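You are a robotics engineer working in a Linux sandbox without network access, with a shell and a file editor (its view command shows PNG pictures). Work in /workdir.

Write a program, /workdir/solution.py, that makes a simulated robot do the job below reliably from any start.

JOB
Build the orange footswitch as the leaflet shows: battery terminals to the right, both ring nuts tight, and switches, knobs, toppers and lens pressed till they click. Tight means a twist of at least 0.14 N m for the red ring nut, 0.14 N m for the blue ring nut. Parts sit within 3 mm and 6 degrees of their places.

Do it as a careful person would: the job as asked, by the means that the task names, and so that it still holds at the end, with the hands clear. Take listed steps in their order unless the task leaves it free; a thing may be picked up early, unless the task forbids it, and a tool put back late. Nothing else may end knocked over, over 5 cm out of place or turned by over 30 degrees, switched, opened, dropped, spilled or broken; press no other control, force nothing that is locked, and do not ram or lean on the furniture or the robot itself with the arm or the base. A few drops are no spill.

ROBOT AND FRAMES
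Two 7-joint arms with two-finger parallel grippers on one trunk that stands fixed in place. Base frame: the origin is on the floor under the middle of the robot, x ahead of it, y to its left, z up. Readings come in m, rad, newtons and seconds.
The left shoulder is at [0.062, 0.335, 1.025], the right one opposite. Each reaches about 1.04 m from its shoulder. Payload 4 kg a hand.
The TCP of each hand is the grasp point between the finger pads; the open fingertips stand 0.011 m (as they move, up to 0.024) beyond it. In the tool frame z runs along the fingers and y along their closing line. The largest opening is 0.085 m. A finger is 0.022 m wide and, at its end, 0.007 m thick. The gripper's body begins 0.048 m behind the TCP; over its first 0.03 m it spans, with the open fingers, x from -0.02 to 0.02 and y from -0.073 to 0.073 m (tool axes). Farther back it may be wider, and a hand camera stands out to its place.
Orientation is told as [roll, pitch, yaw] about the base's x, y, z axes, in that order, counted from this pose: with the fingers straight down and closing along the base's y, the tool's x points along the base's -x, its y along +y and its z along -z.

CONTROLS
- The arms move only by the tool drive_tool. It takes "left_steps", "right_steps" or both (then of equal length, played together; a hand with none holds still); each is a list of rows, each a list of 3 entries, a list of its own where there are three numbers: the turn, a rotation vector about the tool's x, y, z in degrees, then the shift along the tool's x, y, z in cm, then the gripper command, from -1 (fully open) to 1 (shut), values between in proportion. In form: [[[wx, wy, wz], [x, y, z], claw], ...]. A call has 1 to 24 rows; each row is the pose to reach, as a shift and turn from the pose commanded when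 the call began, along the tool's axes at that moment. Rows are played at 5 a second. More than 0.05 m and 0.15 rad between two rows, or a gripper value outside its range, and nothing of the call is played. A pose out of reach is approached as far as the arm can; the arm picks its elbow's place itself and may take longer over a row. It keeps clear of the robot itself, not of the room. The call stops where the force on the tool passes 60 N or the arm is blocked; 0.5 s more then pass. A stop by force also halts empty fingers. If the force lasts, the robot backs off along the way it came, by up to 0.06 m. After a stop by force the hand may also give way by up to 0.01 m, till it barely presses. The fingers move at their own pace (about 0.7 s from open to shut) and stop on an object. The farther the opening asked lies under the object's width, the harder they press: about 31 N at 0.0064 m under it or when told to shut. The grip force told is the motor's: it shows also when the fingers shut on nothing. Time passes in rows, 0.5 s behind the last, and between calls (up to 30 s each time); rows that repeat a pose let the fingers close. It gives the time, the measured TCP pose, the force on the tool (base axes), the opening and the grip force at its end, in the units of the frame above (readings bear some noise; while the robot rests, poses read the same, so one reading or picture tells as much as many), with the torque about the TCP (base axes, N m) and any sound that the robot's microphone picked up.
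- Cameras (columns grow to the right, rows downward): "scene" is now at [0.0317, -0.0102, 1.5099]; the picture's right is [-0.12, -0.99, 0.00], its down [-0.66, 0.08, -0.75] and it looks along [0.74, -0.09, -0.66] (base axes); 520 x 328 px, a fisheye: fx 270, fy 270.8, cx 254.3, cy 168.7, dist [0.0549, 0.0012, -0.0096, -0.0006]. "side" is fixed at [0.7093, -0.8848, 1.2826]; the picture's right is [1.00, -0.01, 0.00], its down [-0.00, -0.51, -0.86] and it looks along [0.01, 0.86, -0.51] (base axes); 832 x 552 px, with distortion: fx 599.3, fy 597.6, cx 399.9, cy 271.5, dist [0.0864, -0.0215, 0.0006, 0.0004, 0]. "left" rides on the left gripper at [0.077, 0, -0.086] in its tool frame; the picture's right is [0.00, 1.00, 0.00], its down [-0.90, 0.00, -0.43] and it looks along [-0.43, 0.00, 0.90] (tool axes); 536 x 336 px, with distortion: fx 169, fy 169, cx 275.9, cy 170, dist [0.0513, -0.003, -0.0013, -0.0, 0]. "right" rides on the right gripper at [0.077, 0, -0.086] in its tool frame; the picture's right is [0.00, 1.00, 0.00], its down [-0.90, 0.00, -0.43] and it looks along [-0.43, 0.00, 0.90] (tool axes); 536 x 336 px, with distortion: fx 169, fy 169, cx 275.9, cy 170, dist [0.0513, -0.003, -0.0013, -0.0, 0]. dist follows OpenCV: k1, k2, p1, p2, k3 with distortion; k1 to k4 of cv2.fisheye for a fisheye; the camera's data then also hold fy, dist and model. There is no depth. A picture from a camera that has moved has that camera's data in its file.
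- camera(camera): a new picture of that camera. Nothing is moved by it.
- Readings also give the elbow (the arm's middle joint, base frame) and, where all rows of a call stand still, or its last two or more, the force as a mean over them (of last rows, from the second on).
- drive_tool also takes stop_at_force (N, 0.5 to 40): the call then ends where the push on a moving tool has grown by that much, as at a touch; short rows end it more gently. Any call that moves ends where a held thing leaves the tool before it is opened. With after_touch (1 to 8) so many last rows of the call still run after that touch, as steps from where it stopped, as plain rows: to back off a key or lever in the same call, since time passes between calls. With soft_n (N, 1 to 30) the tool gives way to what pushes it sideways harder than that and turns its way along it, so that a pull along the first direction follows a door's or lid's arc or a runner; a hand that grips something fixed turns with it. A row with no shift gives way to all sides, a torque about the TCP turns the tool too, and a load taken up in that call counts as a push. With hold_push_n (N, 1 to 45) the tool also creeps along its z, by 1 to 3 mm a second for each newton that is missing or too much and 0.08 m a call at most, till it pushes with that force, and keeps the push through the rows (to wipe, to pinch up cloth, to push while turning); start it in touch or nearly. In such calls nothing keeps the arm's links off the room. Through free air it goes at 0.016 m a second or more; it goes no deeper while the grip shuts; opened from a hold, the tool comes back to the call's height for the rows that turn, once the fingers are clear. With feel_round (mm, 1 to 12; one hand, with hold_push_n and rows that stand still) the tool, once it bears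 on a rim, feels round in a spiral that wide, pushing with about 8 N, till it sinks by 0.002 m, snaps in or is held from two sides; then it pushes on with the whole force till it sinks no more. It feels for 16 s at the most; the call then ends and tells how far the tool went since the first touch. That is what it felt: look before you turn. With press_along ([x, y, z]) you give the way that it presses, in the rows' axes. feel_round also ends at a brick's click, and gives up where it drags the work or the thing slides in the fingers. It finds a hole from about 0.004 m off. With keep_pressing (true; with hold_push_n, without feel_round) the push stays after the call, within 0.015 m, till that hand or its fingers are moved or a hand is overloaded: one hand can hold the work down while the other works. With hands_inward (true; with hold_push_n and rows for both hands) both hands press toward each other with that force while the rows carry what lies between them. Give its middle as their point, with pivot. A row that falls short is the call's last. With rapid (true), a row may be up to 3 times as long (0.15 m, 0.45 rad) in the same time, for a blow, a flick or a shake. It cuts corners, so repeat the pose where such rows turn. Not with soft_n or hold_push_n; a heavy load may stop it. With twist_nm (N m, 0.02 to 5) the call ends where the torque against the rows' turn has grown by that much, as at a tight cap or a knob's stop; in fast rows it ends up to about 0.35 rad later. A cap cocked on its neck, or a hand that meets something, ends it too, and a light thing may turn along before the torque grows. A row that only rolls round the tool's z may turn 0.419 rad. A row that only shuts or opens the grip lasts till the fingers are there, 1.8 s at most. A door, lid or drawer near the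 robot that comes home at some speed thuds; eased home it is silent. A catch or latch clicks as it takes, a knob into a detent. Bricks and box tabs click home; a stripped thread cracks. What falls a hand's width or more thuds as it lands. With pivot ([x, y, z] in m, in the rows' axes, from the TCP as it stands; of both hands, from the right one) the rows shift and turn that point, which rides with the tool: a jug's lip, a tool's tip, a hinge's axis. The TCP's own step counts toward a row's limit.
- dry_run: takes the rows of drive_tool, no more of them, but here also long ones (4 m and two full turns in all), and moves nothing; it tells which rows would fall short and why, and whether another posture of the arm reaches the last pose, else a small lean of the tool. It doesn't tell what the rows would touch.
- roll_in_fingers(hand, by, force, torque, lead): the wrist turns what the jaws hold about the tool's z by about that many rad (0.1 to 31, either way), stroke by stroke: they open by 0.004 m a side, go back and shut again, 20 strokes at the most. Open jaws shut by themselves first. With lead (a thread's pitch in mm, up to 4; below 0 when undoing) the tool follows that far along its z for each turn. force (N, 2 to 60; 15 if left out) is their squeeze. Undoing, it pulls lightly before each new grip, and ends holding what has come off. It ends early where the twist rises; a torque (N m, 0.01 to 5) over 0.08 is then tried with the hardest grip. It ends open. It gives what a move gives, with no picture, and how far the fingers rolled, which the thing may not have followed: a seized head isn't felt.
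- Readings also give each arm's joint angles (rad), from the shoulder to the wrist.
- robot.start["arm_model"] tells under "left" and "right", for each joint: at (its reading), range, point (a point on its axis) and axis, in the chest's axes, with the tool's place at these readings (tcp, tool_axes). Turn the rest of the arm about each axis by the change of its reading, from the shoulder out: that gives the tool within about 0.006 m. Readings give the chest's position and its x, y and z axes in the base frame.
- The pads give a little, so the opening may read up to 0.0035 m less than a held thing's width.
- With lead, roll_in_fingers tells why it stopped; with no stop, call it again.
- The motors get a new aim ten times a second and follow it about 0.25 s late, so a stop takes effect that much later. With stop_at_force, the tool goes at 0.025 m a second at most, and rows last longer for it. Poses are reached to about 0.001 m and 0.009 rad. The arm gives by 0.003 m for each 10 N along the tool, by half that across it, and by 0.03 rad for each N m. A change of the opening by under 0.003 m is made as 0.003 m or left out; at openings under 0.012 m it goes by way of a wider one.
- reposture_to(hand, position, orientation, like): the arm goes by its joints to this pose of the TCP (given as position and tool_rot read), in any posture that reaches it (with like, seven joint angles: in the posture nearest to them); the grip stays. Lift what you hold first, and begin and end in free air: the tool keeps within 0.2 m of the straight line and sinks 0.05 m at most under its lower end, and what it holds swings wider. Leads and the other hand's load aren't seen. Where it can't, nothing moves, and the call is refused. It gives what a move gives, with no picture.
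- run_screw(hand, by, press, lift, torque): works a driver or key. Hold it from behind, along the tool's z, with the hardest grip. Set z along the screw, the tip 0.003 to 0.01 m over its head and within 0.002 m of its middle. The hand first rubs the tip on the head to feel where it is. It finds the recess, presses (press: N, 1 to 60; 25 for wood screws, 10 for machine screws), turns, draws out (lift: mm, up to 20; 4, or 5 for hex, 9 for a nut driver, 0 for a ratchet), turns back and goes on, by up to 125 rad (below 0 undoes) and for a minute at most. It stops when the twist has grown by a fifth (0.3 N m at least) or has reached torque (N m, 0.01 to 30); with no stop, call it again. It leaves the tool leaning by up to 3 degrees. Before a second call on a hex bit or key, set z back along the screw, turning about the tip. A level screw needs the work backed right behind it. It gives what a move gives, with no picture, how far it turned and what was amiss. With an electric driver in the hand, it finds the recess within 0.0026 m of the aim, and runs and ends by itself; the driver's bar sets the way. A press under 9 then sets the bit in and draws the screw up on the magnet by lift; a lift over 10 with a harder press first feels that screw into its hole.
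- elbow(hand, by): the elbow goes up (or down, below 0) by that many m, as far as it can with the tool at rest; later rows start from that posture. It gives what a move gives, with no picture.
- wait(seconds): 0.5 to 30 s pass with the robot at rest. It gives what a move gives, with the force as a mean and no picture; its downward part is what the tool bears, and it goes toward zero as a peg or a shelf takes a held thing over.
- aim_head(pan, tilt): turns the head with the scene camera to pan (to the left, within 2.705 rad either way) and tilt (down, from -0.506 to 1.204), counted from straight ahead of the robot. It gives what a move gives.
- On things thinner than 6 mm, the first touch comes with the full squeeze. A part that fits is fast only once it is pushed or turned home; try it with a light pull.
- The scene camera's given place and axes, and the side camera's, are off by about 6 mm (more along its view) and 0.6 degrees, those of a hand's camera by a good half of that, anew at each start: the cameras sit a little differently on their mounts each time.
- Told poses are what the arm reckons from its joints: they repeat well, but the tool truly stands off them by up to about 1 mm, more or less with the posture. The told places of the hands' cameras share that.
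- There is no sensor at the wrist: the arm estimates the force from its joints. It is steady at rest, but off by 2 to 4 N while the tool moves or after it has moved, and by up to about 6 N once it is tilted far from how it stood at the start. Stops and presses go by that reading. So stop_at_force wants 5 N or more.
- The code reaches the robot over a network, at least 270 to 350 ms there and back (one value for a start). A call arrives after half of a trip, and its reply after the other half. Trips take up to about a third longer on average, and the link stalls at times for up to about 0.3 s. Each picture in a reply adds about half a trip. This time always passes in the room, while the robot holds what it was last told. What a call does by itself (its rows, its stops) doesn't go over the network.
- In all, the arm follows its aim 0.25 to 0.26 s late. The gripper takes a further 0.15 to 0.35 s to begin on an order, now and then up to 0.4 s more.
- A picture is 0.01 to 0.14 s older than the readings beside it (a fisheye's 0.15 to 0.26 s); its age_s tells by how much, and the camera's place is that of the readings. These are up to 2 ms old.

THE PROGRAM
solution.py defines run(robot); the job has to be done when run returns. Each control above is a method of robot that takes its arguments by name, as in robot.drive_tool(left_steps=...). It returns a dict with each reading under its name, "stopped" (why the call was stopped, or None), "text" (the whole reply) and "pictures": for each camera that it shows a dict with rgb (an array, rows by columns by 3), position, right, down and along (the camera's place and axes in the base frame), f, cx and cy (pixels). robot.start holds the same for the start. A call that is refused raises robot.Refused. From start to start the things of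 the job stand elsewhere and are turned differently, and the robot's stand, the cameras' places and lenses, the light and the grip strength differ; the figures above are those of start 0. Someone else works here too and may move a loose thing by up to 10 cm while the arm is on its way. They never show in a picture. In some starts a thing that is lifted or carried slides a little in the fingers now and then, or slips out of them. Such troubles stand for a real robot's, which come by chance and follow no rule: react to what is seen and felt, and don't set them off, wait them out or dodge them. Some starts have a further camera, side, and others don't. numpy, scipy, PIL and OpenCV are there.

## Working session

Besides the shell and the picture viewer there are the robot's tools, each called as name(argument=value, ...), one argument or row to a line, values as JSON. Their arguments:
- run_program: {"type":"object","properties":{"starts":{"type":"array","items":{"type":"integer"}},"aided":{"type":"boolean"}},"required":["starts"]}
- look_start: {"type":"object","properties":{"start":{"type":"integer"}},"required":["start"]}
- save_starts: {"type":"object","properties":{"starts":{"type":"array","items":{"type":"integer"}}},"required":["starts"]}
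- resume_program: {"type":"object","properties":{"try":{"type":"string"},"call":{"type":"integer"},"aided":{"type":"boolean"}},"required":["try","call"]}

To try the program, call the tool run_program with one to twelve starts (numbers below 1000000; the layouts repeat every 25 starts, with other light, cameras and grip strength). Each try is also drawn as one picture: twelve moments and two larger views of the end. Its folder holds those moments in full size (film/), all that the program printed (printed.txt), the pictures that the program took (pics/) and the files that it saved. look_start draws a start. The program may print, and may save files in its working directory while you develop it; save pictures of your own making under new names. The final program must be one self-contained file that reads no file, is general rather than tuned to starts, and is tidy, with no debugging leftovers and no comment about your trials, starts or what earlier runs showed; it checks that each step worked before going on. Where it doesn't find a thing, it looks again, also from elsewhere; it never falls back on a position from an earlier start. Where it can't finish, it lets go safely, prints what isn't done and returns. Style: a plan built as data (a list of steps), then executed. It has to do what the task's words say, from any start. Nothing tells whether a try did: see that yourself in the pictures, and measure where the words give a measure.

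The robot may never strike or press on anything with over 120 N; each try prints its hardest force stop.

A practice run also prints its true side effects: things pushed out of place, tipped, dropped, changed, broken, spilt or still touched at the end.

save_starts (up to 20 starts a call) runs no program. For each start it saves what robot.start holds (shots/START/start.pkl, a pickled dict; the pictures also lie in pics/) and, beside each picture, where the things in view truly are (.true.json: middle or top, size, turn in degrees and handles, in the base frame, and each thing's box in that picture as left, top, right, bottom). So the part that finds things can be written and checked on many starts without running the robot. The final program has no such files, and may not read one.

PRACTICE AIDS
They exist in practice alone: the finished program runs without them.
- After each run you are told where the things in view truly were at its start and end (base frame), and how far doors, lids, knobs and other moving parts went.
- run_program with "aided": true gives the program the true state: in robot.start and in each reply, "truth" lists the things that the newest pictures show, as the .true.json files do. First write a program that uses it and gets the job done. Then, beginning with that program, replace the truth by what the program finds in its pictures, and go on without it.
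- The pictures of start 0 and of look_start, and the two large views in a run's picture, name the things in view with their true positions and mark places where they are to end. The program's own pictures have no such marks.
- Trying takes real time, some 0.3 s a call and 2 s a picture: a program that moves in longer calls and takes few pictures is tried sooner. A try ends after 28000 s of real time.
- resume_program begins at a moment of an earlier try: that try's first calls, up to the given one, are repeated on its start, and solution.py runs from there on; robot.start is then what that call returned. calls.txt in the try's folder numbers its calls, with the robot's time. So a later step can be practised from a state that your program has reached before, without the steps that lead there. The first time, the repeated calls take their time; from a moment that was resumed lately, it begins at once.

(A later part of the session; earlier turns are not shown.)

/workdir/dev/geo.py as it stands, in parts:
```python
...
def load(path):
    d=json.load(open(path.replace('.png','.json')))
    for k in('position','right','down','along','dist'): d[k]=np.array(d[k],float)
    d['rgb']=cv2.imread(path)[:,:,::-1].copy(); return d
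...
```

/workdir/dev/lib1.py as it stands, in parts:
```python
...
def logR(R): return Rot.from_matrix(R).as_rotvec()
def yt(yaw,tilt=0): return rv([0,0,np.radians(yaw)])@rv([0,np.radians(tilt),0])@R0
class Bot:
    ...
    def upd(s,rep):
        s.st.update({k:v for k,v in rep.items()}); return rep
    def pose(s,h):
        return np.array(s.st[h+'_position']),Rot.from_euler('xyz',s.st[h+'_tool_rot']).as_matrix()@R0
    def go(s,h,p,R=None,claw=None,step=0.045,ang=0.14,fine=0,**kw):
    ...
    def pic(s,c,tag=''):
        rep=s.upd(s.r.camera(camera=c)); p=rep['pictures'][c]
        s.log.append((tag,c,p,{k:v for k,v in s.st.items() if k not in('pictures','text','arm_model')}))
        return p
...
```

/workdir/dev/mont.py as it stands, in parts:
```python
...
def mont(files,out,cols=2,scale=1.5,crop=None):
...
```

```bash
cd /workdir; cat dev/lib1.py > solution.py; cat >> solution.py <<'E'
a_=np.arcsin(0.4303);M=np.array([[0,1,0],[-np.cos(a_),0,-np.sin(a_)],[-np.sin(a_),0,np.cos(a_)]]).T;m=np.array([0.077,0,-0.0864])
def run(robot):
    np.set_printoptions(precision=2,suppress=True,linewidth=200)
    b=Bot(robot);h='right'
    def show(t,P,R):
        p,Q=b.pose(h);print('  %-8s'%t,1000*(p-P),1000*logR(Q@R.T),b.st[h+'_contact_force'])
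    def cam(P,R):
        p=b.pic(h);Rc=np.array([p['right'],p['down'],p['along']]).T@M.T;pc=p['position']-Rc@m
        print('  %-8s'%'cam',1000*(pc-P),1000*logR(Rc@R.T))
    def rows(L): b.upd(robot.drive_tool(**{h+'_steps':[[[0,0,0],list(100*np.array(d)),-1] for d in L]}))
    for P,yaw in [([0.68,-0.12,0.85],180),([0.696,-0.035,0.83],270)]:
        P=np.array(P);R=yt(yaw)
        b.go(h,P,R);show('moved',P,R)
        for i in range(2): b.upd(robot.wait(seconds=0.5));show('wait',P,R)
        cam(P,R)
        for i in range(2): rows([[0,0,0]]);show('zero',P,R)
        for i in range(4): rows([[0.0003,0,0]]);show('+.3x',P,R)
        for i in range(4): rows([[-0.0003,0,0]]);show('-.3x',P,R)
        cam(P,R)
        for k in range(3):
            rows([[0,0,-0.01]]);rows([[0,0,0.01]]);show('updown',P,R)
        for k in range(3):
            rows([[0,0,-0.01]]);rows([[0,0,0.005],[0,0,0.009],[0,0,0.01],[0,0,0.01],[0,0,0.01]]);show('slowdown',P,R)
        cam(P,R)
        rows([[0,0,-0.02]])
        for k in range(8): rows([[0,0,0.0025]]);show('step',P,R)
    print(robot.camera(camera='right').keys())
E
```

```text
(no output)
```

run_program(
  starts=[1,2],
)

```text
start 1: the program ran to its end; ended at 90 s after 76 calls; force stops 0; side effects: none; picture: runs/006_start1/film.png
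truly, at the start (base frame, m): green battery middle [0.817, 0.249, 0.765], turned 113.0 degrees; nylon washer middle [0.786, -0.29, 0.766], turned -90.0 degrees; nylon washer middle [0.786, -0.37, 0.766], turned -90.0 degrees; circuit card middle [0.681, 0.11, 0.781], turned -90.0 degrees; orange cover middle [0.859, -0.004, 0.773], turned 4.0 degrees; red stomp switch middle [0.756, 0.269, 0.767], turned 65.0 degrees; red ring nut middle [0.721, -0.264, 0.761], turned 165.0 degrees; red switch topper middle [0.637, -0.236, 0.763], turned 121.0 degrees; blue stomp switch middle [0.675, 0.302, 0.767], turned 82.0 degrees; blue ring nut middle [0.73, -0.353, 0.761], turned 139.0 degrees; blue switch topper middle [0.68, -0.316, 0.763], turned 132.0 degrees; fluted knob middle [0.819, -0.471, 0.766], turned 72.0 degrees; fluted knob middle [0.718, -0.43, 0.766], turned 84.0 degrees; fluted knob middle [0.637, -0.427, 0.766], turned 103.0 degrees; yellow lens middle [0.513, -0.426, 0.751], turned -54.0 degrees; footswitch plate middle [0.696, -0.1, 0.772], turned -90.0 degrees
truly, at the end (base frame, m): green battery middle [0.817, 0.249, 0.765], turned 113.0 degrees; nylon washer middle [0.786, -0.29, 0.766], turned -90.0 degrees; nylon washer middle [0.786, -0.37, 0.766], turned -90.0 degrees; circuit card middle [0.681, 0.11, 0.781], turned -90.0 degrees; orange cover middle [0.859, -0.004, 0.773], turned 4.0 degrees; red stomp switch middle [0.756, 0.269, 0.767], turned 65.0 degrees; red ring nut middle [0.721, -0.264, 0.761], turned 165.0 degrees; red switch topper middle [0.637, -0.236, 0.763], turned 121.0 degrees; blue stomp switch middle [0.675, 0.302, 0.767], turned 82.0 degrees; blue ring nut middle [0.73, -0.353, 0.761], turned 139.0 degrees; blue switch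 topper middle [0.68, -0.316, 0.763], turned 132.0 degrees; fluted knob middle [0.819, -0.471, 0.766], turned 72.0 degrees; fluted knob middle [0.718, -0.43, 0.766], turned 84.0 degrees; fluted knob middle [0.637, -0.427, 0.766], turned 103.0 degrees; yellow lens middle [0.513, -0.426, 0.751], turned -54.0 degrees; footswitch plate middle [0.696, -0.1, 0.772], turned -90.0 degrees
32 1.2  4.9 ]
  step     [-0.3  0.4 17.6] [-0.    2.    3.59] [-1.3, -0.5, 0.3]
  step     [ 0.   0.5 14.5] [2.   0.   3.59] [-0.9, -1.1, 0.8]
  step     [ 0.   0.2 12.2] [0.   0.   3.59] [-1.2, -0.4, 0.6]
  step     [ 0.1  0.5 10.3] [0.   0.   3.59] [-0.9, 0.4, 0.2]
  step     [-0.2  0.4  7. ] [0.   0.   3.59] [-1.4, -0.2, -0.6]
  step     [-0.2  0.3  4.9] [0.   0.   3.59] [-1.1, 0.5, -1.8]
  step     [-0.3  0.6  1.8] [0.   0.   3.59] [-0.9, 0.7, -0.3]
  step     [-0.1  0.6  0. ] [0.   0.   3.59] [-1.0, 0.0, -0.5]
  moved    [ 0.4 -0.4 -0.9] [-5.    0.01 -3.2 ] [-1.7, 1.1, -0.4]
  wait     [ 0.4 -0.5 -0.2] [-4.    0.01 -5.2 ] [-1.6, 1.0, -0.2]
  wait     [ 0.4 -0.5 -0.4] [-4.    0.01 -5.2 ] [-1.5, 1.0, -0.2]
  cam      [ 0.85 -1.19 -0.02] [-3.48  1.25 -4.43]
  zero     [ 0.4 -0.5 -0.3] [-4.    0.01 -5.2 ] [-1.6, 0.9, -0.2]
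  zero     [ 0.4 -0.5 -0.3] [-4.    0.01 -5.2 ] [-1.5, 1.0, -0.2]
  +.3x     [ 0.4 -0.5 -0.3] [-4.    0.01 -5.2 ] [-1.6, 1.0, -0.1]
  +.3x     [ 0.4  0.3 -0.5] [-4.    0.01 -5.2 ] [-1.3, 0.9, -0.2]
  +.3x     [ 0.5  0.3 -0.4] [-4.    0.01 -5.2 ] [-1.2, 0.9, -0.2]
  +.3x     [ 0.5  0.3 -0.4] [-4.    0.01 -5.2 ] [-1.2, 0.8, -0.2]
  -.3x     [ 0.5  0.3 -0.4] [-4.    0.01 -5.2 ] [-1.3, 0.9, -0.2]
  -.3x     [ 0.5  0.3 -0.4] [-4.    0.01 -5.2 ] [-1.3, 0.8, -0.3]
  -.3x     [ 0.5  0.3 -0.4] [-4.    0.01 -5.2 ] [-1.2, 0.9, -0.2]
  -.3x     [ 0.3 -0.5 -0.8] [-4.    0.01 -5.2 ] [-1.5, 0.9, -0.5]
  cam      [ 0.85 -1.3   0.07] [-3.44  1.2  -4.43]
  updown   [ 0.6 -0.2  0.4] [-4.    0.01 -5.2 ] [-1.2, 0.5, 0.1]
  updown   [ 0.3 -0.3 -0.3] [-4.    0.01 -5.2 ] [0.5, 1.0, -0.3]
  updown   [0.4 0.  0. ] [-4.    0.01 -5.2 ] [-0.4, 0.8, -0.2]
  slowdown [-0.2 -0.2 -0.3] [-4.    0.01 -5.2 ] [-0.8, 0.3, -0.2]
  slowdown [-0.2  0.2 -0.4] [-4.    0.01 -5.2 ] [-1.0, -0.6, -0.8]
  slowdown [ 0.   0.  -0.4] [-4.    0.01 -5.2 ] [-0.4, 0.8, 0.4]
  cam      [ 0.46 -0.8   0.17] [-3.44  1.29 -4.28]
  step     [-0.4  0.  17.4] [-4.    0.01 -5.2 ] [-0.8, 0.3, -0.1]
  step     [-0.2  0.2 14.8] [-4.    0.01 -5.2 ] [-0.7, 0.4, 0.9]
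  step     [-0.2  0.1 12. ] [-4.    0.01 -5.2 ] [-0.9, 0.2, 1.5]
  step     [-0.3  0.   9.9] [-4.    0.01 -5.2 ] [-1.1, -0.3, 0.9]
  step     [-0.4  0.   7.4] [-4.    0.01 -5.2 ] [-0.5, -0.5, 0.5]
  step     [-0.6 -0.2  4.1] [-4.    0.01 -5.2 ] [0.3, -1.2, -0.5]
  step     [-0.2  0.1  2.5] [-4.    0.01 -5.2 ] [0.0, -1.3, 0.1]
  step     [-0.4 -0.1 -0.9] [-4.    0.01 -5.2 ] [-0.7, -0.1, 0.1]
dict_keys(['stopped', 'text', 'taken', 'pictures'])

start 2: the program ran to its end; ended at 86 s after 76 calls; force stops 0; side effects: none; picture: runs/006_start2/film.png
truly, at the start (base frame, m): green battery middle [0.786, 0.255, 0.765], turned -90.0 degrees; nylon washer middle [0.786, -0.29, 0.766], turned -90.0 degrees; nylon washer middle [0.786, -0.37, 0.766], turned -90.0 degrees; circuit card middle [0.681, 0.11, 0.781], turned -90.0 degrees; orange cover middle [0.889, -0.094, 0.764], turned 85.0 degrees; red stomp switch middle [0.76, 0.332, 0.755], turned 73.0 degrees; red ring nut middle [0.678, -0.242, 0.761], turned -148.0 degrees; red switch topper middle [0.648, -0.317, 0.763], turned -33.0 degrees; blue stomp switch middle [0.579, 0.278, 0.767], turned -151.0 degrees; blue ring nut middle [0.698, -0.4, 0.761], turned 82.0 degrees; blue switch topper middle [0.627, -0.401, 0.763], turned 16.0 degrees; fluted knob middle [0.82, -0.465, 0.766], turned -131.0 degrees; fluted knob middle [0.775, -0.443, 0.766], turned 179.0 degrees; fluted knob middle [0.652, -0.474, 0.766], turned 72.0 degrees; yellow lens middle [0.549, -0.467, 0.763], turned 118.0 degrees; footswitch plate middle [0.696, -0.1, 0.772], turned -90.0 degrees
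truly, at the end (base frame, m): green battery middle [0.786, 0.255, 0.765], turned -90.0 degrees; nylon washer middle [0.786, -0.29, 0.766], turned -90.0 degrees; nylon washer middle [0.786, -0.37, 0.766], turned -90.0 degrees; circuit card middle [0.681, 0.11, 0.781], turned -90.0 degrees; orange cover middle [0.889, -0.094, 0.764], turned 85.0 degrees; red stomp switch middle [0.76, 0.332, 0.755], turned 73.0 degrees; red ring nut middle [0.678, -0.242, 0.761], turned -148.0 degrees; red switch topper middle [0.648, -0.317, 0.763], turned -33.0 degrees; blue stomp switch middle [0.579, 0.278, 0.767], turned -151.0 degrees; blue ring nut middle [0.698, -0.4, 0.761], turned 82.0 degrees; blue switch topper middle [0.627, -0.401, 0.763], turned 16.0 degrees; fluted knob middle [0.82, -0.465, 0.766], turned -131.0 degrees; fluted knob middle [0.775, -0.443, 0.766], turned 179.0 degrees; fluted knob middle [0.652, -0.474, 0.766], turned 72.0 degrees; yellow lens middle [0.549, -0.467, 0.763], turned 118.0 degrees; footswitch plate middle [0.696, -0.1, 0.772], turned -90.0 degrees
7 -2.56 -0.3 ]
  step     [-0.2  0.5 17.6] [-2.   -2.    0.41] [0.1, 0.2, 0.8]
  step     [-0.1  0.8 14.5] [-2.   -2.    0.41] [-0.5, -0.3, 0.7]
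  step     [-0.2  0.9 12.1] [-2.   -2.    0.41] [-0.6, -0.3, 0.7]
  step     [-0.4  0.8  9.9] [-2.   -2.    0.41] [-1.2, -0.9, 1.5]
  step     [0.1 1.  7.2] [-2.   -2.    0.41] [-0.7, -0.6, 1.4]
  step     [-0.1  1.   4.6] [-2.   -2.    0.41] [-0.4, -0.4, 1.4]
  step     [-0.5  0.9  2.5] [-2.   -2.    0.41] [-0.2, -0.1, 1.2]
  step     [-0.3  0.6 -0.4] [-2.   -2.    0.41] [-0.3, 0.0, 0.8]
  moved    [-0.3  0.3 -0.4] [-2.01  5.    3.79] [-0.8, -0.5, 0.8]
  wait     [-0.3  0.2  0. ] [-2.    4.   -0.21] [-0.9, -0.5, 0.8]
  wait     [-0.4  0.2 -0.1] [-2.    4.   -0.21] [-0.9, -0.5, 0.8]
  cam      [0.22 0.42 0.28] [-1.02  3.71 -0.79]
  zero     [-0.3  0.2 -0.1] [-2.    4.   -0.21] [-0.8, -0.5, 0.8]
  zero     [-0.3  0.2 -0.1] [-2.    4.   -0.21] [-0.9, -0.5, 0.8]
  +.3x     [-0.4  0.2 -0.1] [-2.    4.   -0.21] [-0.8, -0.5, 0.7]
  +.3x     [-0.4  0.2 -0.1] [-2.    4.   -0.21] [-0.9, -0.5, 0.7]
  +.3x     [-0.4  0.2 -0.1] [-2.    4.   -0.21] [-0.8, -0.5, 0.7]
  +.3x     [-0.4  1.1  0.1] [-2.    5.   -0.21] [-0.3, -0.5, 0.9]
  -.3x     [-0.3  1.1  0.2] [-2.    4.   -0.21] [-0.3, -0.5, 0.9]
  -.3x     [-0.3  1.1  0.2] [-2.    4.   -0.21] [-0.4, -0.5, 0.8]
  -.3x     [-0.4  0.1  0.3] [-2.    4.   -0.21] [0.1, 0.3, 0.7]
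  -.3x     [-0.4  0.1  0.2] [-2.    4.   -0.21] [0.1, 0.3, 0.7]
  cam      [0.22 0.32 0.68] [-1.02  3.79 -0.69]
  updown   [0.1 0.2 0.3] [-2.    5.   -1.21] [-0.1, 0.3, 0.9]
  updown   [ 0.  -0.3  0. ] [-2.    5.   -0.21] [-0.5, 2.1, -0.3]
  updown   [ 0.2 -0.5  0.6] [-2.    4.   -1.21] [0.4, 0.6, -0.1]
  slowdown [ 0.1 -0.3  0.6] [-2.    5.   -0.21] [-0.4, -0.6, 0.0]
  slowdown [-0.5  0.   0.6] [-2.    5.   -0.21] [-0.7, -0.9, 0.2]
  slowdown [-0.3 -0.1  0.5] [-2.    5.   -0.21] [-1.2, 0.9, 0.4]
  cam      [0.14 0.19 0.99] [-1.2   3.78 -0.43]
  step     [ 0.  -0.1 18.2] [-2.    5.   -0.21] [0.8, -0.5, 0.7]
  step     [ 0.1 -0.1 15.6] [-2.    4.   -0.21] [0.7, -0.4, 0.3]
  step     [ 0.   0.  12.8] [-2.    5.   -0.21] [0.5, -0.2, 0.1]
  step     [-0.1  0.  10.7] [-2.    5.   -0.21] [0.3, -0.3, 0.0]
  step     [-0.1 -0.4  8.2] [-2.    5.   -0.21] [-0.3, -0.1, 0.4]
  step     [-0.3 -0.2  4.9] [-2.    5.   -0.21] [-1.0, -0.3, 0.8]
  step     [-0.2 -0.2  2.7] [-2.    5.   -0.21] [-1.7, 0.1, 0.7]
  step     [-0.1 -0.1  0.3] [-2.    4.   -0.21] [-1.6, -0.2, 0.6]
dict_keys(['stopped', 'text', 'taken', 'pictures'])
```

```bash
cd /workdir; cat runs/*6_start1/printed.txt
```

```text
  moved    [0.2 0.7 0. ] [1.   2.   0.59] [0.2, -0.8, 0.2]
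  wait     [-0.1  0.5 -0.5] [2.   0.   3.59] [-0.3, -0.6, 0.2]
  wait     [-0.1  0.5 -0.5] [2.   0.   3.59] [-0.2, -0.7, 0.2]
  cam      [-0.01 -0.26  0.4 ] [1.3  1.34 4.81]
  zero     [-0.1  0.5 -0.5] [2.   0.   3.59] [-0.3, -0.6, 0.2]
  zero     [-0.1  0.4 -0.5] [2.   0.   3.59] [-0.3, -0.6, 0.2]
  +.3x     [-0.1  0.4 -0.5] [2.   0.   3.59] [-0.2, -0.5, 0.2]
  +.3x     [-0.1  0.4 -0.5] [2.   0.   3.59] [-0.2, -0.5, 0.2]
  +.3x     [ 0.9  0.4 -0.3] [2.   0.   3.59] [-0.5, 0.0, 0.1]
  +.3x     [ 0.9  0.4 -0.2] [2.   0.   3.59] [-0.4, 0.0, 0.1]
  -.3x     [ 0.9  0.4 -0.2] [2.   0.   3.59] [-0.4, -0.1, 0.1]
  -.3x     [ 0.9  0.4 -0.2] [2.   0.   3.59] [-0.4, 0.0, 0.1]
  -.3x     [-0.3  0.4 -0.2] [2.   0.   3.59] [-0.2, 0.1, -0.4]
  -.3x     [-0.3  0.4 -0.2] [2.   0.   3.59] [-0.3, 0.1, -0.4]
  cam      [-0.03 -0.27  0.41] [1.2  1.43 4.88]
  updown   [-0.5  0.8 -0.1] [0.   0.   3.59] [-1.4, 0.2, 0.3]
  updown   [ 0.1  0.5 -0.2] [0.   0.   3.59] [0.0, 0.1, -0.7]
  updown   [-0.3  0.5 -0.1] [-0.    2.    3.59] [-1.7, -0.3, -0.4]
  slowdown [-0.1  0.7 -0.5] [2.   0.   3.59] [-1.1, 0.0, 0.6]
  slowdown [-0.4  0.1  0.1] [2.   0.   3.59] [-1.2, 0.1, 0.3]
  slowdown [-0.7  0.9  0. ] [2.   0.   3.59] [-1.2, 0.6, -0.5]
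  cam      [-0.41  0.24  0.79] [1.32 1.2  4.9 ]
  step     [-0.3  0.4 17.6] [-0.    2.    3.59] [-1.3, -0.5, 0.3]
  step     [ 0.   0.5 14.5] [2.   0.   3.59] [-0.9, -1.1, 0.8]
  step     [ 0.   0.2 12.2] [0.   0.   3.59] [-1.2, -0.4, 0.6]
  step     [ 0.1  0.5 10.3] [0.   0.   3.59] [-0.9, 0.4, 0.2]
  step     [-0.2  0.4  7. ] [0.   0.   3.59] [-1.4, -0.2, -0.6]
  step     [-0.2  0.3  4.9] [0.   0.   3.59] [-1.1, 0.5, -1.8]
  step     [-0.3  0.6  1.8] [0.   0.   3.59] [-0.9, 0.7, -0.3]
  step     [-0.1  0.6  0. ] [0.   0.   3.59] [-1.0, 0.0, -0.5]
  moved    [ 0.4 -0.4 -0.9] [-5.    0.01 -3.2 ] [-1.7, 1.1, -0.4]
  wait     [ 0.4 -0.5 -0.2] [-4.    0.01 -5.2 ] [-1.6, 1.0, -0.2]
  wait     [ 0.4 -0.5 -0.4] [-4.    0.01 -5.2 ] [-1.5, 1.0, -0.2]
  cam      [ 0.85 -1.19 -0.02] [-3.48  1.25 -4.43]
  zero     [ 0.4 -0.5 -0.3] [-4.    0.01 -5.2 ] [-1.6, 0.9, -0.2]
  zero     [ 0.4 -0.5 -0.3] [-4.    0.01 -5.2 ] [-1.5, 1.0, -0.2]
  +.3x     [ 0.4 -0.5 -0.3] [-4.    0.01 -5.2 ] [-1.6, 1.0, -0.1]
  +.3x     [ 0.4  0.3 -0.5] [-4.    0.01 -5.2 ] [-1.3, 0.9, -0.2]
  +.3x     [ 0.5  0.3 -0.4] [-4.    0.01 -5.2 ] [-1.2, 0.9, -0.2]
  +.3x     [ 0.5  0.3 -0.4] [-4.    0.01 -5.2 ] [-1.2, 0.8, -0.2]
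  -.3x     [ 0.5  0.3 -0.4] [-4.    0.01 -5.2 ] [-1.3, 0.9, -0.2]
  -.3x     [ 0.5  0.3 -0.4] [-4.    0.01 -5.2 ] [-1.3, 0.8, -0.3]
  -.3x     [ 0.5  0.3 -0.4] [-4.    0.01 -5.2 ] [-1.2, 0.9, -0.2]
  -.3x     [ 0.3 -0.5 -0.8] [-4.    0.01 -5.2 ] [-1.5, 0.9, -0.5]
  cam      [ 0.85 -1.3   0.07] [-3.44  1.2  -4.43]
  updown   [ 0.6 -0.2  0.4] [-4.    0.01 -5.2 ] [-1.2, 0.5, 0.1]
  updown   [ 0.3 -0.3 -0.3] [-4.    0.01 -5.2 ] [0.5, 1.0, -0.3]
  updown   [0.4 0.  0. ] [-4.    0.01 -5.2 ] [-0.4, 0.8, -0.2]
  slowdown [-0.2 -0.2 -0.3] [-4.    0.01 -5.2 ] [-0.8, 0.3, -0.2]
  slowdown [-0.2  0.2 -0.4] [-4.    0.01 -5.2 ] [-1.0, -0.6, -0.8]
  slowdown [ 0.   0.  -0.4] [-4.    0.01 -5.2 ] [-0.4, 0.8, 0.4]
  cam      [ 0.46 -0.8   0.17] [-3.44  1.29 -4.28]
  step     [-0.4  0.  17.4] [-4.    0.01 -5.2 ] [-0.8, 0.3, -0.1]
  step     [-0.2  0.2 14.8] [-4.    0.01 -5.2 ] [-0.7, 0.4, 0.9]
  step     [-0.2  0.1 12. ] [-4.    0.01 -5.2 ] [-0.9, 0.2, 1.5]
  step     [-0.3  0.   9.9] [-4.    0.01 -5.2 ] [-1.1, -0.3, 0.9]
  step     [-0.4  0.   7.4] [-4.    0.01 -5.2 ] [-0.5, -0.5, 0.5]
  step     [-0.6 -0.2  4.1] [-4.    0.01 -5.2 ] [0.3, -1.2, -0.5]
  step     [-0.2  0.1  2.5] [-4.    0.01 -5.2 ] [0.0, -1.3, 0.1]
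  step     [-0.4 -0.1 -0.9] [-4.    0.01 -5.2 ] [-0.7, -0.1, 0.1]
dict_keys(['stopped', 'text', 'taken', 'pictures'])
```

```bash
mkdir -p /workdir/dev/src; cd /workdir/dev; cat > src/10_base.py <<'E'
import itertools

import cv2
import numpy as np
from scipy.ndimage import map_coordinates
from scipy.spatial.transform import Rotation

# ------------------------------------------------------------------ geometry

MM = 0.001
DEG = np.pi / 180
EX, EY, EZ = np.eye(3)
HANDS = ("left", "right")


def unit(v):
    return np.asarray(v, float) / (np.linalg.norm(v) + 1e-12)


def turn(w):
    """Rotation matrix of a rotation vector."""
    return cv2.Rodrigues(np.asarray(w, float))[0]


def turn_of(R):
    return Rotation.from_matrix(R).as_rotvec()


def angle(a, b):
    return float(np.arccos(np.clip(unit(a) @ unit(b), -1, 1)))


def wrap(a, period=2 * np.pi):
    return (a + period / 2) % period - period / 2


def swing(a, b):
    """Rotation vector of the shortest turn from direction a to direction b."""
    axis = np.cross(a, b)
    if np.linalg.norm(axis) < 1e-9:
        axis = np.cross(a, EX if abs(unit(a)[0]) < 0.9 else EY)
    return unit(axis) * angle(a, b)


def pose(p=(0, 0, 0), R=None):
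    T = np.eye(4)
    T[:3, 3] = p
    if R is not None:
        T[:3, :3] = R
    return T


def inv(T):
    return pose(-T[:3, :3].T @ T[:3, 3], T[:3, :3].T)


def apply(T, X):
    return np.asarray(X) @ T[:3, :3].T + T[:3, 3]


def shifted(T, d):
    return pose(T[:3, 3] + d, T[:3, :3])


def nudged(T, x):
    """T shifted by x[:3] and turned about its own origin by x[3:6], both in the outer frame."""
    return pose(T[:3, 3] + x[:3], turn(x[3:6]) @ T[:3, :3])


def spun(a):
    return pose(R=turn(a * EZ))


def heading(v):
    return float(np.arctan2(v[1], v[0]))


def box(x, y, z):
    """Corners of a box; each side is a length or a (from, to) pair, in mm."""
    spans = [s if np.ndim(s) else (-s / 2, s / 2) for s in (x, y, z)]
    return np.array(list(itertools.product(*spans)), float) * MM


def barrel(*rings, at=(0, 0), sides=24):
    """Corners of a body of revolution about z; each ring is (diameter, height), in mm."""
    a = np.arange(sides) * 2 * np.pi / sides
    return np.vstack([np.c_[at[0] + d / 2 * np.cos(a), at[1] + d / 2 * np.sin(a), np.full(sides, z)]
                      for d, z in rings]) * MM

E
cat > src/20_vision.py <<'E'

# ------------------------------------------------------------------ the gripper

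_LOOK = np.arcsin(0.4303)
MOUNT = pose([0.077, 0, -0.0864], np.array([[0, 1, 0], [-np.cos(_LOOK), 0, -np.sin(_LOOK)],
                                            [-np.sin(_LOOK), 0, np.cos(_LOOK)]]).T)
WIDEST = 0.085


def tip_depth(width):
    """How far the fingertips stand beyond the TCP at this opening."""
    return np.sqrt(0.05715 ** 2 - (width / 2 - 0.0055) ** 2) - 0.0329


def finger_bodies(width):
    """Convex bodies that enclose the two fingers and the palm, in the tool frame."""
    w, tip = width / 2 / MM, tip_depth(width) / MM
    one = [box(22, (w, w + 7.5), (tip - 38, tip)),
           box(16, (w, w + 15), (tip - 45, tip - 12)),
           np.vstack([box(36, (w + 1, w + 22), (tip - 52, tip - 37)), box(39, (6, 22), (-85, -75)),
                      box(28, (w + 20, w + 32), (tip - 62, tip - 45)), box(28, (30, 64), (-95, -65))])]
    return one + [b * [1, -1, 1] for b in one] + [box(40, 76, (-95, -48))]


# ------------------------------------------------------------------ pictures

BOARD_COLOUR = np.array([0.90, 0.73, 0.55])
# Hue from, hue to (degrees) and least saturation, once the board has been balanced to BOARD_COLOUR.
HUES = {"red": (-25, 12, 0.36), "orange": (10, 29, 0.58), "yellow": (38, 65, 0.58),
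        "green": (85, 160, 0.27), "teal": (160, 198, 0.25), "blue": (198, 255, 0.24)}


def ramp(x, at, width):
    return np.clip((x - at) / width + 0.5, 0, 1)


def likeness(rgb, colour):
    """How well each pixel fits the named colour, from 0 to 1."""
    hsv = cv2.cvtColor(np.asarray(rgb, np.float32).reshape(1, -1, 3), cv2.COLOR_RGB2HSV)
    hue, sat, val = np.moveaxis(hsv.reshape(rgb.shape), -1, 0)
    if colour == "dark":
        return ramp(-val, -0.40, 0.25)
    if colour == "white":
        return ramp(-sat, -0.24, 0.14) * ramp(val, 0.55, 0.2)
    low, high, least = HUES[colour]
    off = np.abs(wrap(hue - (low + high) / 2, 360))
    return ramp(-off, -(high - low) / 2, 6) * ramp(sat, least, 0.14) * ramp(val, 0.07, 0.06)


class View:
    """One picture of a hand camera. `mounts` holds each camera's place on its tool and is shared."""

    def __init__(self, picture, hand, width, mounts):
        self.hand, self.width, self.mounts = hand, width, mounts
        self.focal = np.array([picture["f"], picture.get("fy", picture["f"])])
        self.centre = np.array([picture["cx"], picture["cy"]])
        self.dist = np.array(picture.get("dist", np.zeros(5)), float)
        axes = np.array([picture["right"], picture["down"], picture["along"]]).T
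        self.tool = pose(picture["position"], turn(turn_of(axes))) @ inv(MOUNT)
        raw = np.asarray(picture["rgb"], np.float32) / 255
        self.shape = raw.shape[:2]
        self.gripper = self.paint([apply(inv(mounts[hand]), b) for b in finger_bodies(width)], 3)
        self.rgb = (raw * (BOARD_COLOUR / self.board_colour(raw))).astype(np.float32)
        self.maps = {}

    @property
    def camera(self):
        return self.tool @ self.mounts[self.hand]

    def board_colour(self, raw):
        hue, sat, val = np.moveaxis(cv2.cvtColor(raw, cv2.COLOR_RGB2HSV), -1, 0)
        rows, cols = np.mgrid[2:self.shape[0]:4, 2:self.shape[1]:4].reshape(2, -1)
        x = self.on_level(np.c_[cols, rows], BOARD_Z)[:, 0]
        tan = ((hue > 18) & (hue < 48) & (sat > 0.2) & (sat < 0.55) & (val > 0.25) & ~self.gripper)[rows, cols]
        tan &= (x > 0.5) & (x < 0.9)
        if tan.sum() < 60:
            return BOARD_COLOUR * 0.85
        colours = raw[rows[tan], cols[tan]]
        clean = colours[colours[:, 0] < 0.98]
        tint = np.median((clean if len(clean) > 60 else colours) / (clean if len(clean) > 60 else colours)[:, 1:2], 0)
        return tint * np.percentile(colours[:, 1], 60)

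    def pixels(self, C):
        """Pixels of points given in the camera's frame."""
        n = C[..., :2] / np.maximum(C[..., 2:], 0.004)
        x, y = n[..., 0], n[..., 1]
        r2 = np.minimum(x * x + y * y, 5)
        k1, k2, p1, p2, k3 = self.dist
        radial = 1 + r2 * (k1 + r2 * (k2 + r2 * k3))
        bent = np.stack([x * radial + 2 * p1 * x * y + p2 * (r2 + 2 * x * x),
                         y * radial + p1 * (r2 + 2 * y * y) + 2 * p2 * x * y], -1)
        return bent * self.focal + self.centre

    def project(self, X):
        return self.pixels(apply(inv(self.camera), X))

    def rays(self, uv):
        uv = np.asarray(uv, float).reshape(-1, 2)
        C = np.c_[(uv - self.centre) / self.focal, np.ones(len(uv))]
        for _ in range(12):
            C[:, :2] += 0.8 * (uv - self.pixels(C)) / self.focal
        return C @ self.camera[:3, :3].T

    def on_level(self, uv, z):
        d, origin = self.rays(uv), self.camera[:3, 3]
        return origin + d * ((z - origin[2]) / np.minimum(d[:, 2], -1e-3))[:, None]

    def inside(self, uv, margin=0):
        return ((uv >= margin) & (uv <= np.array(self.shape[::-1]) - 1 - margin)).all(-1)

    def clear(self, uv, margin=2):
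        """Which of these pixels lie in the picture and off the gripper."""
        ok = self.inside(uv, margin)
        cols, rows = np.round(np.where(ok[..., None], uv, 0)).astype(int).T
        return ok & ~self.gripper[rows, cols]

    def paint(self, bodies, grow=0):
        """Mask of convex bodies given in the camera's frame."""
        mask = np.zeros(self.shape, np.uint8)
        for C in bodies:
            hull = cv2.convexHull(np.clip(self.pixels(C), -4000, 4000).astype(np.float32))
            cv2.fillConvexPoly(mask, np.round(hull * 8).astype(np.int32), 1, shift=3)
        if grow:
            mask = cv2.dilate(mask, cv2.getStructuringElement(cv2.MORPH_ELLIPSE, (2 * grow + 1,) * 2))
        return mask > 0

    def map(self, colour):
        if colour not in self.maps:
            self.maps[colour] = likeness(cv2.GaussianBlur(self.rgb, (0, 0), 0.6), colour)
        return self.maps[colour]

    def sample(self, uv):
        at = [uv[..., 1], uv[..., 0]]
        return np.stack([map_coordinates(self.rgb[..., c], at, order=1, mode="nearest") for c in range(3)], -1)


# ------------------------------------------------------------------ fitting outlines to pictures

class Outline:
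    """The outline that a convex body should have in a view; C are its corners in the camera's frame.

    The body has the colour, or, as a hole, its surroundings have it. `usable` picks the points to
    trust by their corner indices; `hidden` masks the pixels where other things stand in the way.
    """

    def __init__(self, view, C, colour, hole=False, held=False, usable=None, hidden=None):
        self.view, self.C, self.colour = view, C, colour
        self.hole, self.held, self.usable, self.hidden = hole, held, usable, hidden

    def points(self, spacing=1.5):
        """Points along the outline: the two corners each lies between, how far, its pixel and normal."""
        view, C = self.view, self.C
        flat = (C[:, :2] / np.maximum(C[:, 2:], 0.004)).astype(np.float32)
        first = cv2.convexHull(flat, returnPoints=False)[:, 0]
        second = np.roll(first, -1)
        lengths = np.minimum(np.linalg.norm(flat[second] - flat[first], axis=1) * view.focal[0], 600)
        ends = np.cumsum(lengths)
        along = np.arange(spacing / 2, ends[-1], spacing)
        side = np.searchsorted(ends, along)
        i, j = first[side], second[side]
        t = (1 - (ends[side] - along) / lengths[side])[:, None]
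        P = C[i] + t * (C[j] - C[i])
        uv = view.pixels(P)
        tangent = view.pixels(P + 1e-3 * (C[j] - C[i])) - uv
        normal = np.c_[tangent[:, 1], -tangent[:, 0]] / (np.linalg.norm(tangent, axis=1, keepdims=True) + 1e-12)
        keep = (view.inside(uv, 3) if self.held else view.clear(uv, 3)) & (P[:, 2] > 0.02)
        if self.usable is not None:
            keep &= self.usable(i, j)
        if self.hidden is not None:
            cols, rows = np.round(np.where(keep[:, None], uv, 0)).astype(int).T
            keep &= ~self.hidden[rows, cols]
        return i[keep], j[keep], t[keep], uv[keep], normal[keep]

    def match(self, reach):
        """Seeks the colour's edge across the outline, up to `reach` pixels off."""
        i, j, t, uv, normal = self.points()
        expected = len(i)
        if not expected:
            return i, j, t, uv, normal, 0
        steps = np.arange(-reach - 2.5, reach + 2.6, 0.5)
        profile = self.view.sample(uv[:, None] + steps[:, None] * normal[:, None])
        like = likeness(profile, self.colour) * (-1 if self.hole else 1)
        sums = np.cumsum(np.c_[np.zeros(expected), like], 1)
        k = np.arange(5, len(steps) - 5)
        drop = ((sums[:, k] - sums[:, k - 4]) - (sums[:, k + 5] - sums[:, k + 1])) / 4
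        best = np.argmax(drop * (1 - 0.3 * (steps[k] / reach) ** 2), 1)
        rows = np.arange(expected)
        found = drop[rows, best] > 0.4
        near = k[best][:, None] + np.arange(-3, 4)
        slope = ((profile[rows[:, None], near + 1] - profile[rows[:, None], near - 1]) ** 2).sum(-1)
        weight = slope ** 2 * np.array([0.2, 0.6, 1, 1, 1, 0.6, 0.2]) + 1e-12
        edge = uv + ((weight * steps[near]).sum(1) / weight.sum(1))[:, None] * normal
        return i[found], j[found], t[found], edge[found], normal[found], expected


def fit(outlines, spread, reaches=(5, 3, 2, 2), x=None):
    """Finds the numbers x for which outlines(x) lie on the pictures' edges.

    `spread` tells how far each number may be from zero. Returns x and the share of the outline
    that lies on an edge.
    """
    spread = np.asarray(spread, float)
    x = np.zeros(len(spread)) if x is None else np.array(x, float)
    share = 0.0
    for reach in reaches:
        matches = [o.match(reach) for o in outlines(x)]
        expected = sum(m[5] for m in matches)
        if sum(len(m[0]) for m in matches) < 8:
            return x, 0.0

        def misses(x):
            return np.concatenate([((o.view.pixels(o.C[i] + t * (o.C[j] - o.C[i])) - edge) * normal).sum(1)
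                                   for o, (i, j, t, edge, normal, _) in zip(outlines(x), matches)])

        r = misses(x)
        J = np.stack([(misses(x + 1e-5 * e) - r) / 1e-5 for e in np.eye(len(x))], 1)
        step = np.zeros(len(x))
        for _ in range(6):
            weight = 1 / (1 + ((r + J @ step) / (0.25 * reach)) ** 2)
            step = -np.linalg.solve(J.T @ (J * weight[:, None]) + np.diag(spread ** -2),
                                    J.T @ (weight * r) + x / spread ** 2)
        x = x + step
        share = float((np.abs(r + J @ step) < 1.0).sum() / expected)
    return x, share

E
cat > vt.py <<'E'
import pickle,numpy as np,glob
BOARD_Z=0.757
for f in ['10_base','20_vision']: exec(compile(open(f'/workdir/dev/src/{f}.py').read(),f,'exec'))
np.set_printoptions(precision=2,suppress=True,linewidth=200)
def draw(outs,path,scale=4,cols=3,reach=2,pad=14,size=None):
    from mont import mont
    vs=[]
    for o in outs:
        if not any(o.view is v for v in vs): vs.append(o.view)
    tiles=[]
    for v in vs:
        os_=[o for o in outs if o.view is v];P=[o.points()[3] for o in os_];A=np.vstack(P)
        if not len(A): continue
        lo=np.maximum(A.min(0)-pad,0).astype(int);hi=np.minimum(A.max(0)+pad,[535,335]).astype(int)
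        sc=scale if size is None else size/max(hi-lo)
        im=cv2.resize((np.clip(v.rgb[lo[1]:hi[1],lo[0]:hi[0]],0,1)**0.8*255).astype(np.uint8),None,fx=sc,fy=sc,interpolation=cv2.INTER_CUBIC)
        for o,p in zip(os_,P):
            for q in p: cv2.circle(im,tuple(np.round((q-lo+.5)*sc-.5).astype(int)),1,(0,255,0),-1)
            for q in o.match(reach)[3]: cv2.circle(im,tuple(np.round((q-lo+.5)*sc-.5).astype(int)),1,(255,0,255),-1)
        tiles.append(im)
    mont(tiles,path,cols,1)
E
cat > cal1.py <<'E'
from vt import *
L=pickle.load(open('/workdir/runs/005_start0/log.pkl','rb'))
mounts={h:MOUNT.copy() for h in HANDS}
V=[View(p,c,st[c+'_width'],mounts) for tag,c,p,st in L]
PV=V[:12]
def outs(x):
    M=nudged(MOUNT,x[:6]);T=pose([0.696+x[6],-0.1+x[7],BOARD_Z],turn([0,0,x[8]]))
    d=x[9:]/MM;o=[]
    for v in PV:
        W=inv(v.tool@M)@T
        for c,s in(('red',1),('blue',-1)):
            o.append(Outline(v,apply(W,box(27+d[0],27+d[1],(2+d[2],19+d[3]))+[0,s*(65+d[4])*MM,0]),c))
    return o
x,sh=fit(outs,[.004]*3+[.01]*3+[.003,.003,.01]+[.003]*5,(8,8,5,3,2,2))
print(x*1000,sh)
draw([o for o in outs(x) if o.view in (V[1],V[3],V[6],V[9])],'a.png',cols=2,size=600)
pickle.dump(x,open('x_r.pkl','wb'))
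E
time python3 cal1.py
```

```text
[-2.17 -0.38 -2.48  4.21 -0.8  -0.69 -0.75  0.97 -1.96  0.84  0.76  3.84  3.85  3.14] 0.8961797752808989
real	0m1.972s
user	0m1.598s
sys	0m0.354s
```

View /workdir/dev/a.png

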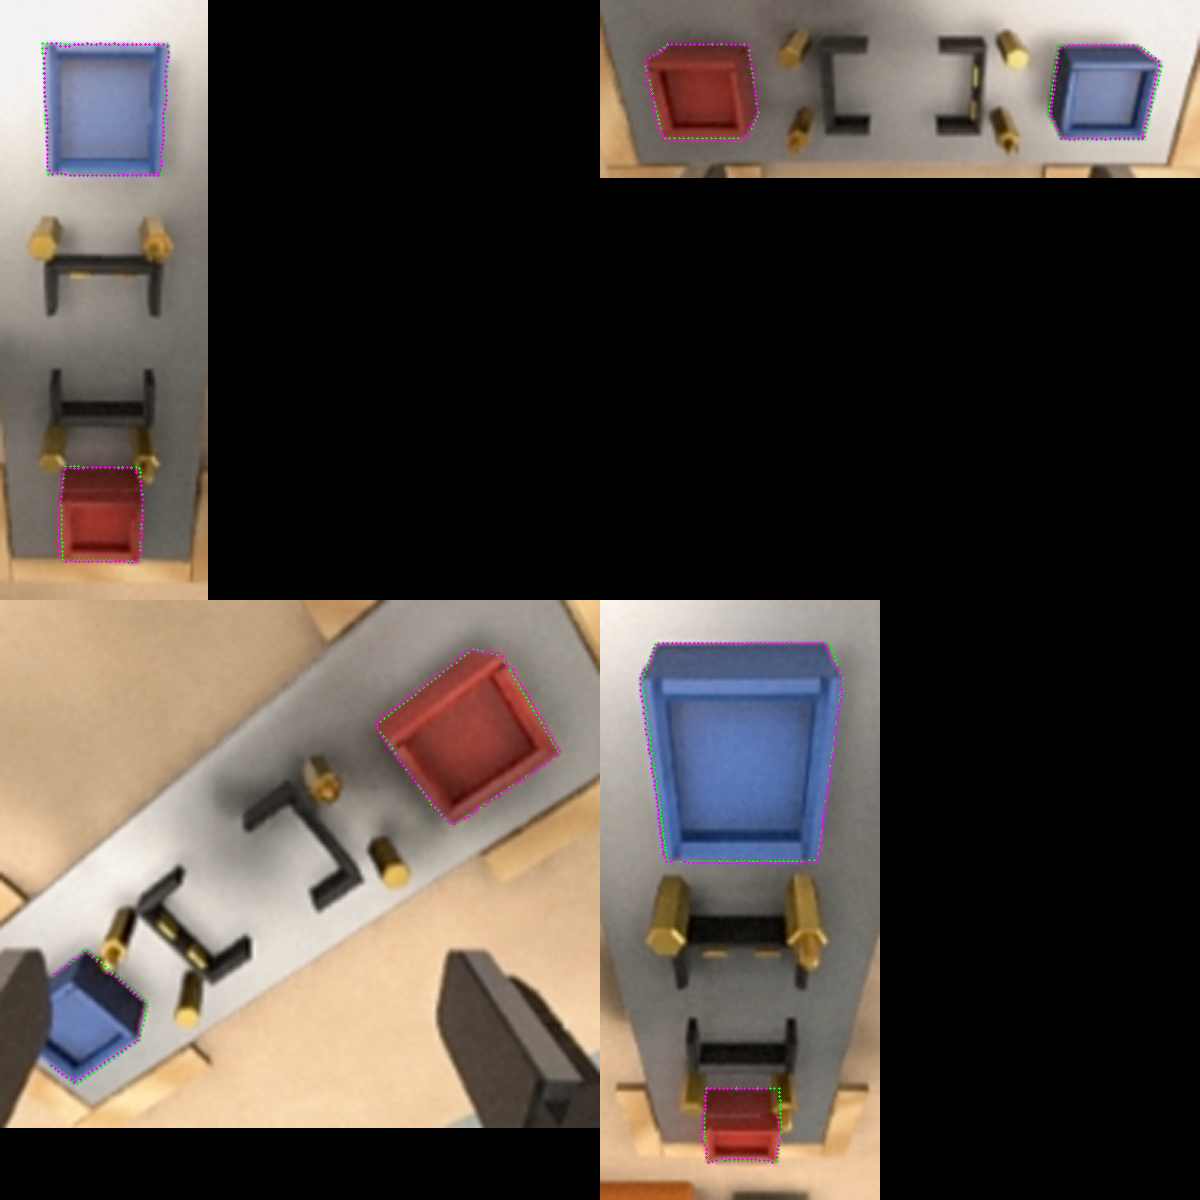

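```bash
cd /workdir/dev; python3 - <<'E'
s=open('src/20_vision.py').read()
s=s.replace('''    if colour == "white":''','''    if colour == "finger":
        return ramp(-val, -0.55, 0.55)
    if colour == "white":''')
open('src/20_vision.py','w').write(s)
E
cat > cal1.py <<'E'
from vt import *
L=pickle.load(open('/workdir/runs/005_start0/log.pkl','rb'))
mounts={h:MOUNT.copy() for h in HANDS}
V=[View(p,c,st[c+'_width'],mounts) for tag,c,p,st in L]
def pads(v,M,d):
    w=v.width/2/MM+d[0];tip=tip_depth(v.width)/MM+d[1];o=[]
    for s in(1,-1):
        B=box(22+d[3],(w,w+7.5+d[2]),(tip-30,tip))*[1,s,1]
        # index = 4*x+2*y+z
        ok=lambda i,j:((i%2==1)&(j%2==1))|((i<2)&(j<2))
        o.append(Outline(v,apply(inv(M),B),'finger',held=True,usable=ok))
    return o
PV=V[:12];FV=[V[i] for i in(0,1,2,5,6,20,21,22,23,12,13,14,15,16,17)]
def outs(x):
    M=nudged(MOUNT,x[:6]);T=pose([0.696+x[6],-0.1+x[7],BOARD_Z],turn([0,0,x[8]]))
    d=x[9:]/MM;o=[]
    for v in PV:
        W=inv(v.tool@M)@T
        for c,s in(('red',1),('blue',-1)):
            o.append(Outline(v,apply(W,box(28+d[0],28+d[1],(3+d[2],22+d[3]))+[0,s*(68+d[4])*MM,0]),c))
    for v in FV: o+=pads(v,M,d[5:9])
    return o
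for tipsig in(.003,1e-5):
    x,sh=fit(outs,[.004]*3+[.01]*3+[.003,.003,.01]+[.003]*5+[.003,tipsig,.003,1e-5],(8,8,5,3,2,2))
    print(x*1000,sh)
draw([o for o in outs(x) if o.colour=='finger' and o.view in (V[1],V[13],V[16])][:6],'a.png',cols=1,size=1000,pad=6)
MR=nudged(MOUNT,x[:6]);pickle.dump(MR,open('MR.pkl','wb'))
# finger only
d=x[14:]/MM
for sub in (FV,FV[:9],FV[:1],FV[9:]):
    y,sh=fit(lambda y:sum([pads(v,nudged(MOUNT,y),d) for v in sub],[]),[.004]*3+[.01]*3,(8,8,5,3,2,2));print('fingers only',y*1000,sh)
# left: card
CV=V[26:33];LF=V[26:42]
def outs2(x,f=True):
    M=nudged(MOUNT,x[:6]);T=pose([0.681+x[6],0.11+x[7],BOARD_Z],turn([0,0,x[8]]));e=x[9:]/MM
    o=[Outline(v,apply(inv(v.tool@M)@T,box(44+e[0],86+e[1],(8+e[2],9.6+e[2]))),'green') for v in CV]
    if f:
        for v in LF:o+=pads(v,M,d)
    return o
for f in(False,True):
    y,sh=fit(lambda x:outs2(x,f),[.004]*3+[.01]*3+[.003,.003,.01]+[.002]*3,(8,8,5,3,2,2));print('left',y*1000,sh)
pickle.dump(nudged(MOUNT,y[:6]),open('ML.pkl','wb'))
E
time python3 cal1.py
```

```text
[-2.58 -0.35 -2.73  4.12  1.51  0.04 -0.76  0.97 -2.63 -0.17 -0.25  3.03  1.12  0.06  0.21 -0.54  0.   -0.  ] 0.8099310344827586
[-2.4  -0.36 -2.39  4.07  0.41  0.   -0.76  0.96 -2.62 -0.19 -0.28  2.84  0.89  0.04  0.27 -0.    0.   -0.  ] 0.813503043718871
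fingers only [-5.1   0.52 -4.45  7.61 35.56  5.94] 0.7260963335729691
fingers only [-2.74 -0.3  -2.48  4.83  3.44  0.15] 0.7279909706546276
fingers only [-2.27 -0.67 -2.26  2.4  -1.46 -1.46] 0.5306122448979592
fingers only [-0.99 -0.43 -2.76  1.32  6.22  3.64] 0.7529644268774703
left [ -0.79   0.82  -0.48   0.62  -7.5   15.24  -1.21  -0.29 -13.66  -0.03   0.71  -2.63] 0.6533996683250415
left [-2.43  0.1  -2.14  0.35  2.27  6.65 -1.24 -0.32 -5.27 -0.23  0.52 -1.46] 0.6069239091236928
real	0m3.440s
user	0m4.476s
sys	0m0.216s
```

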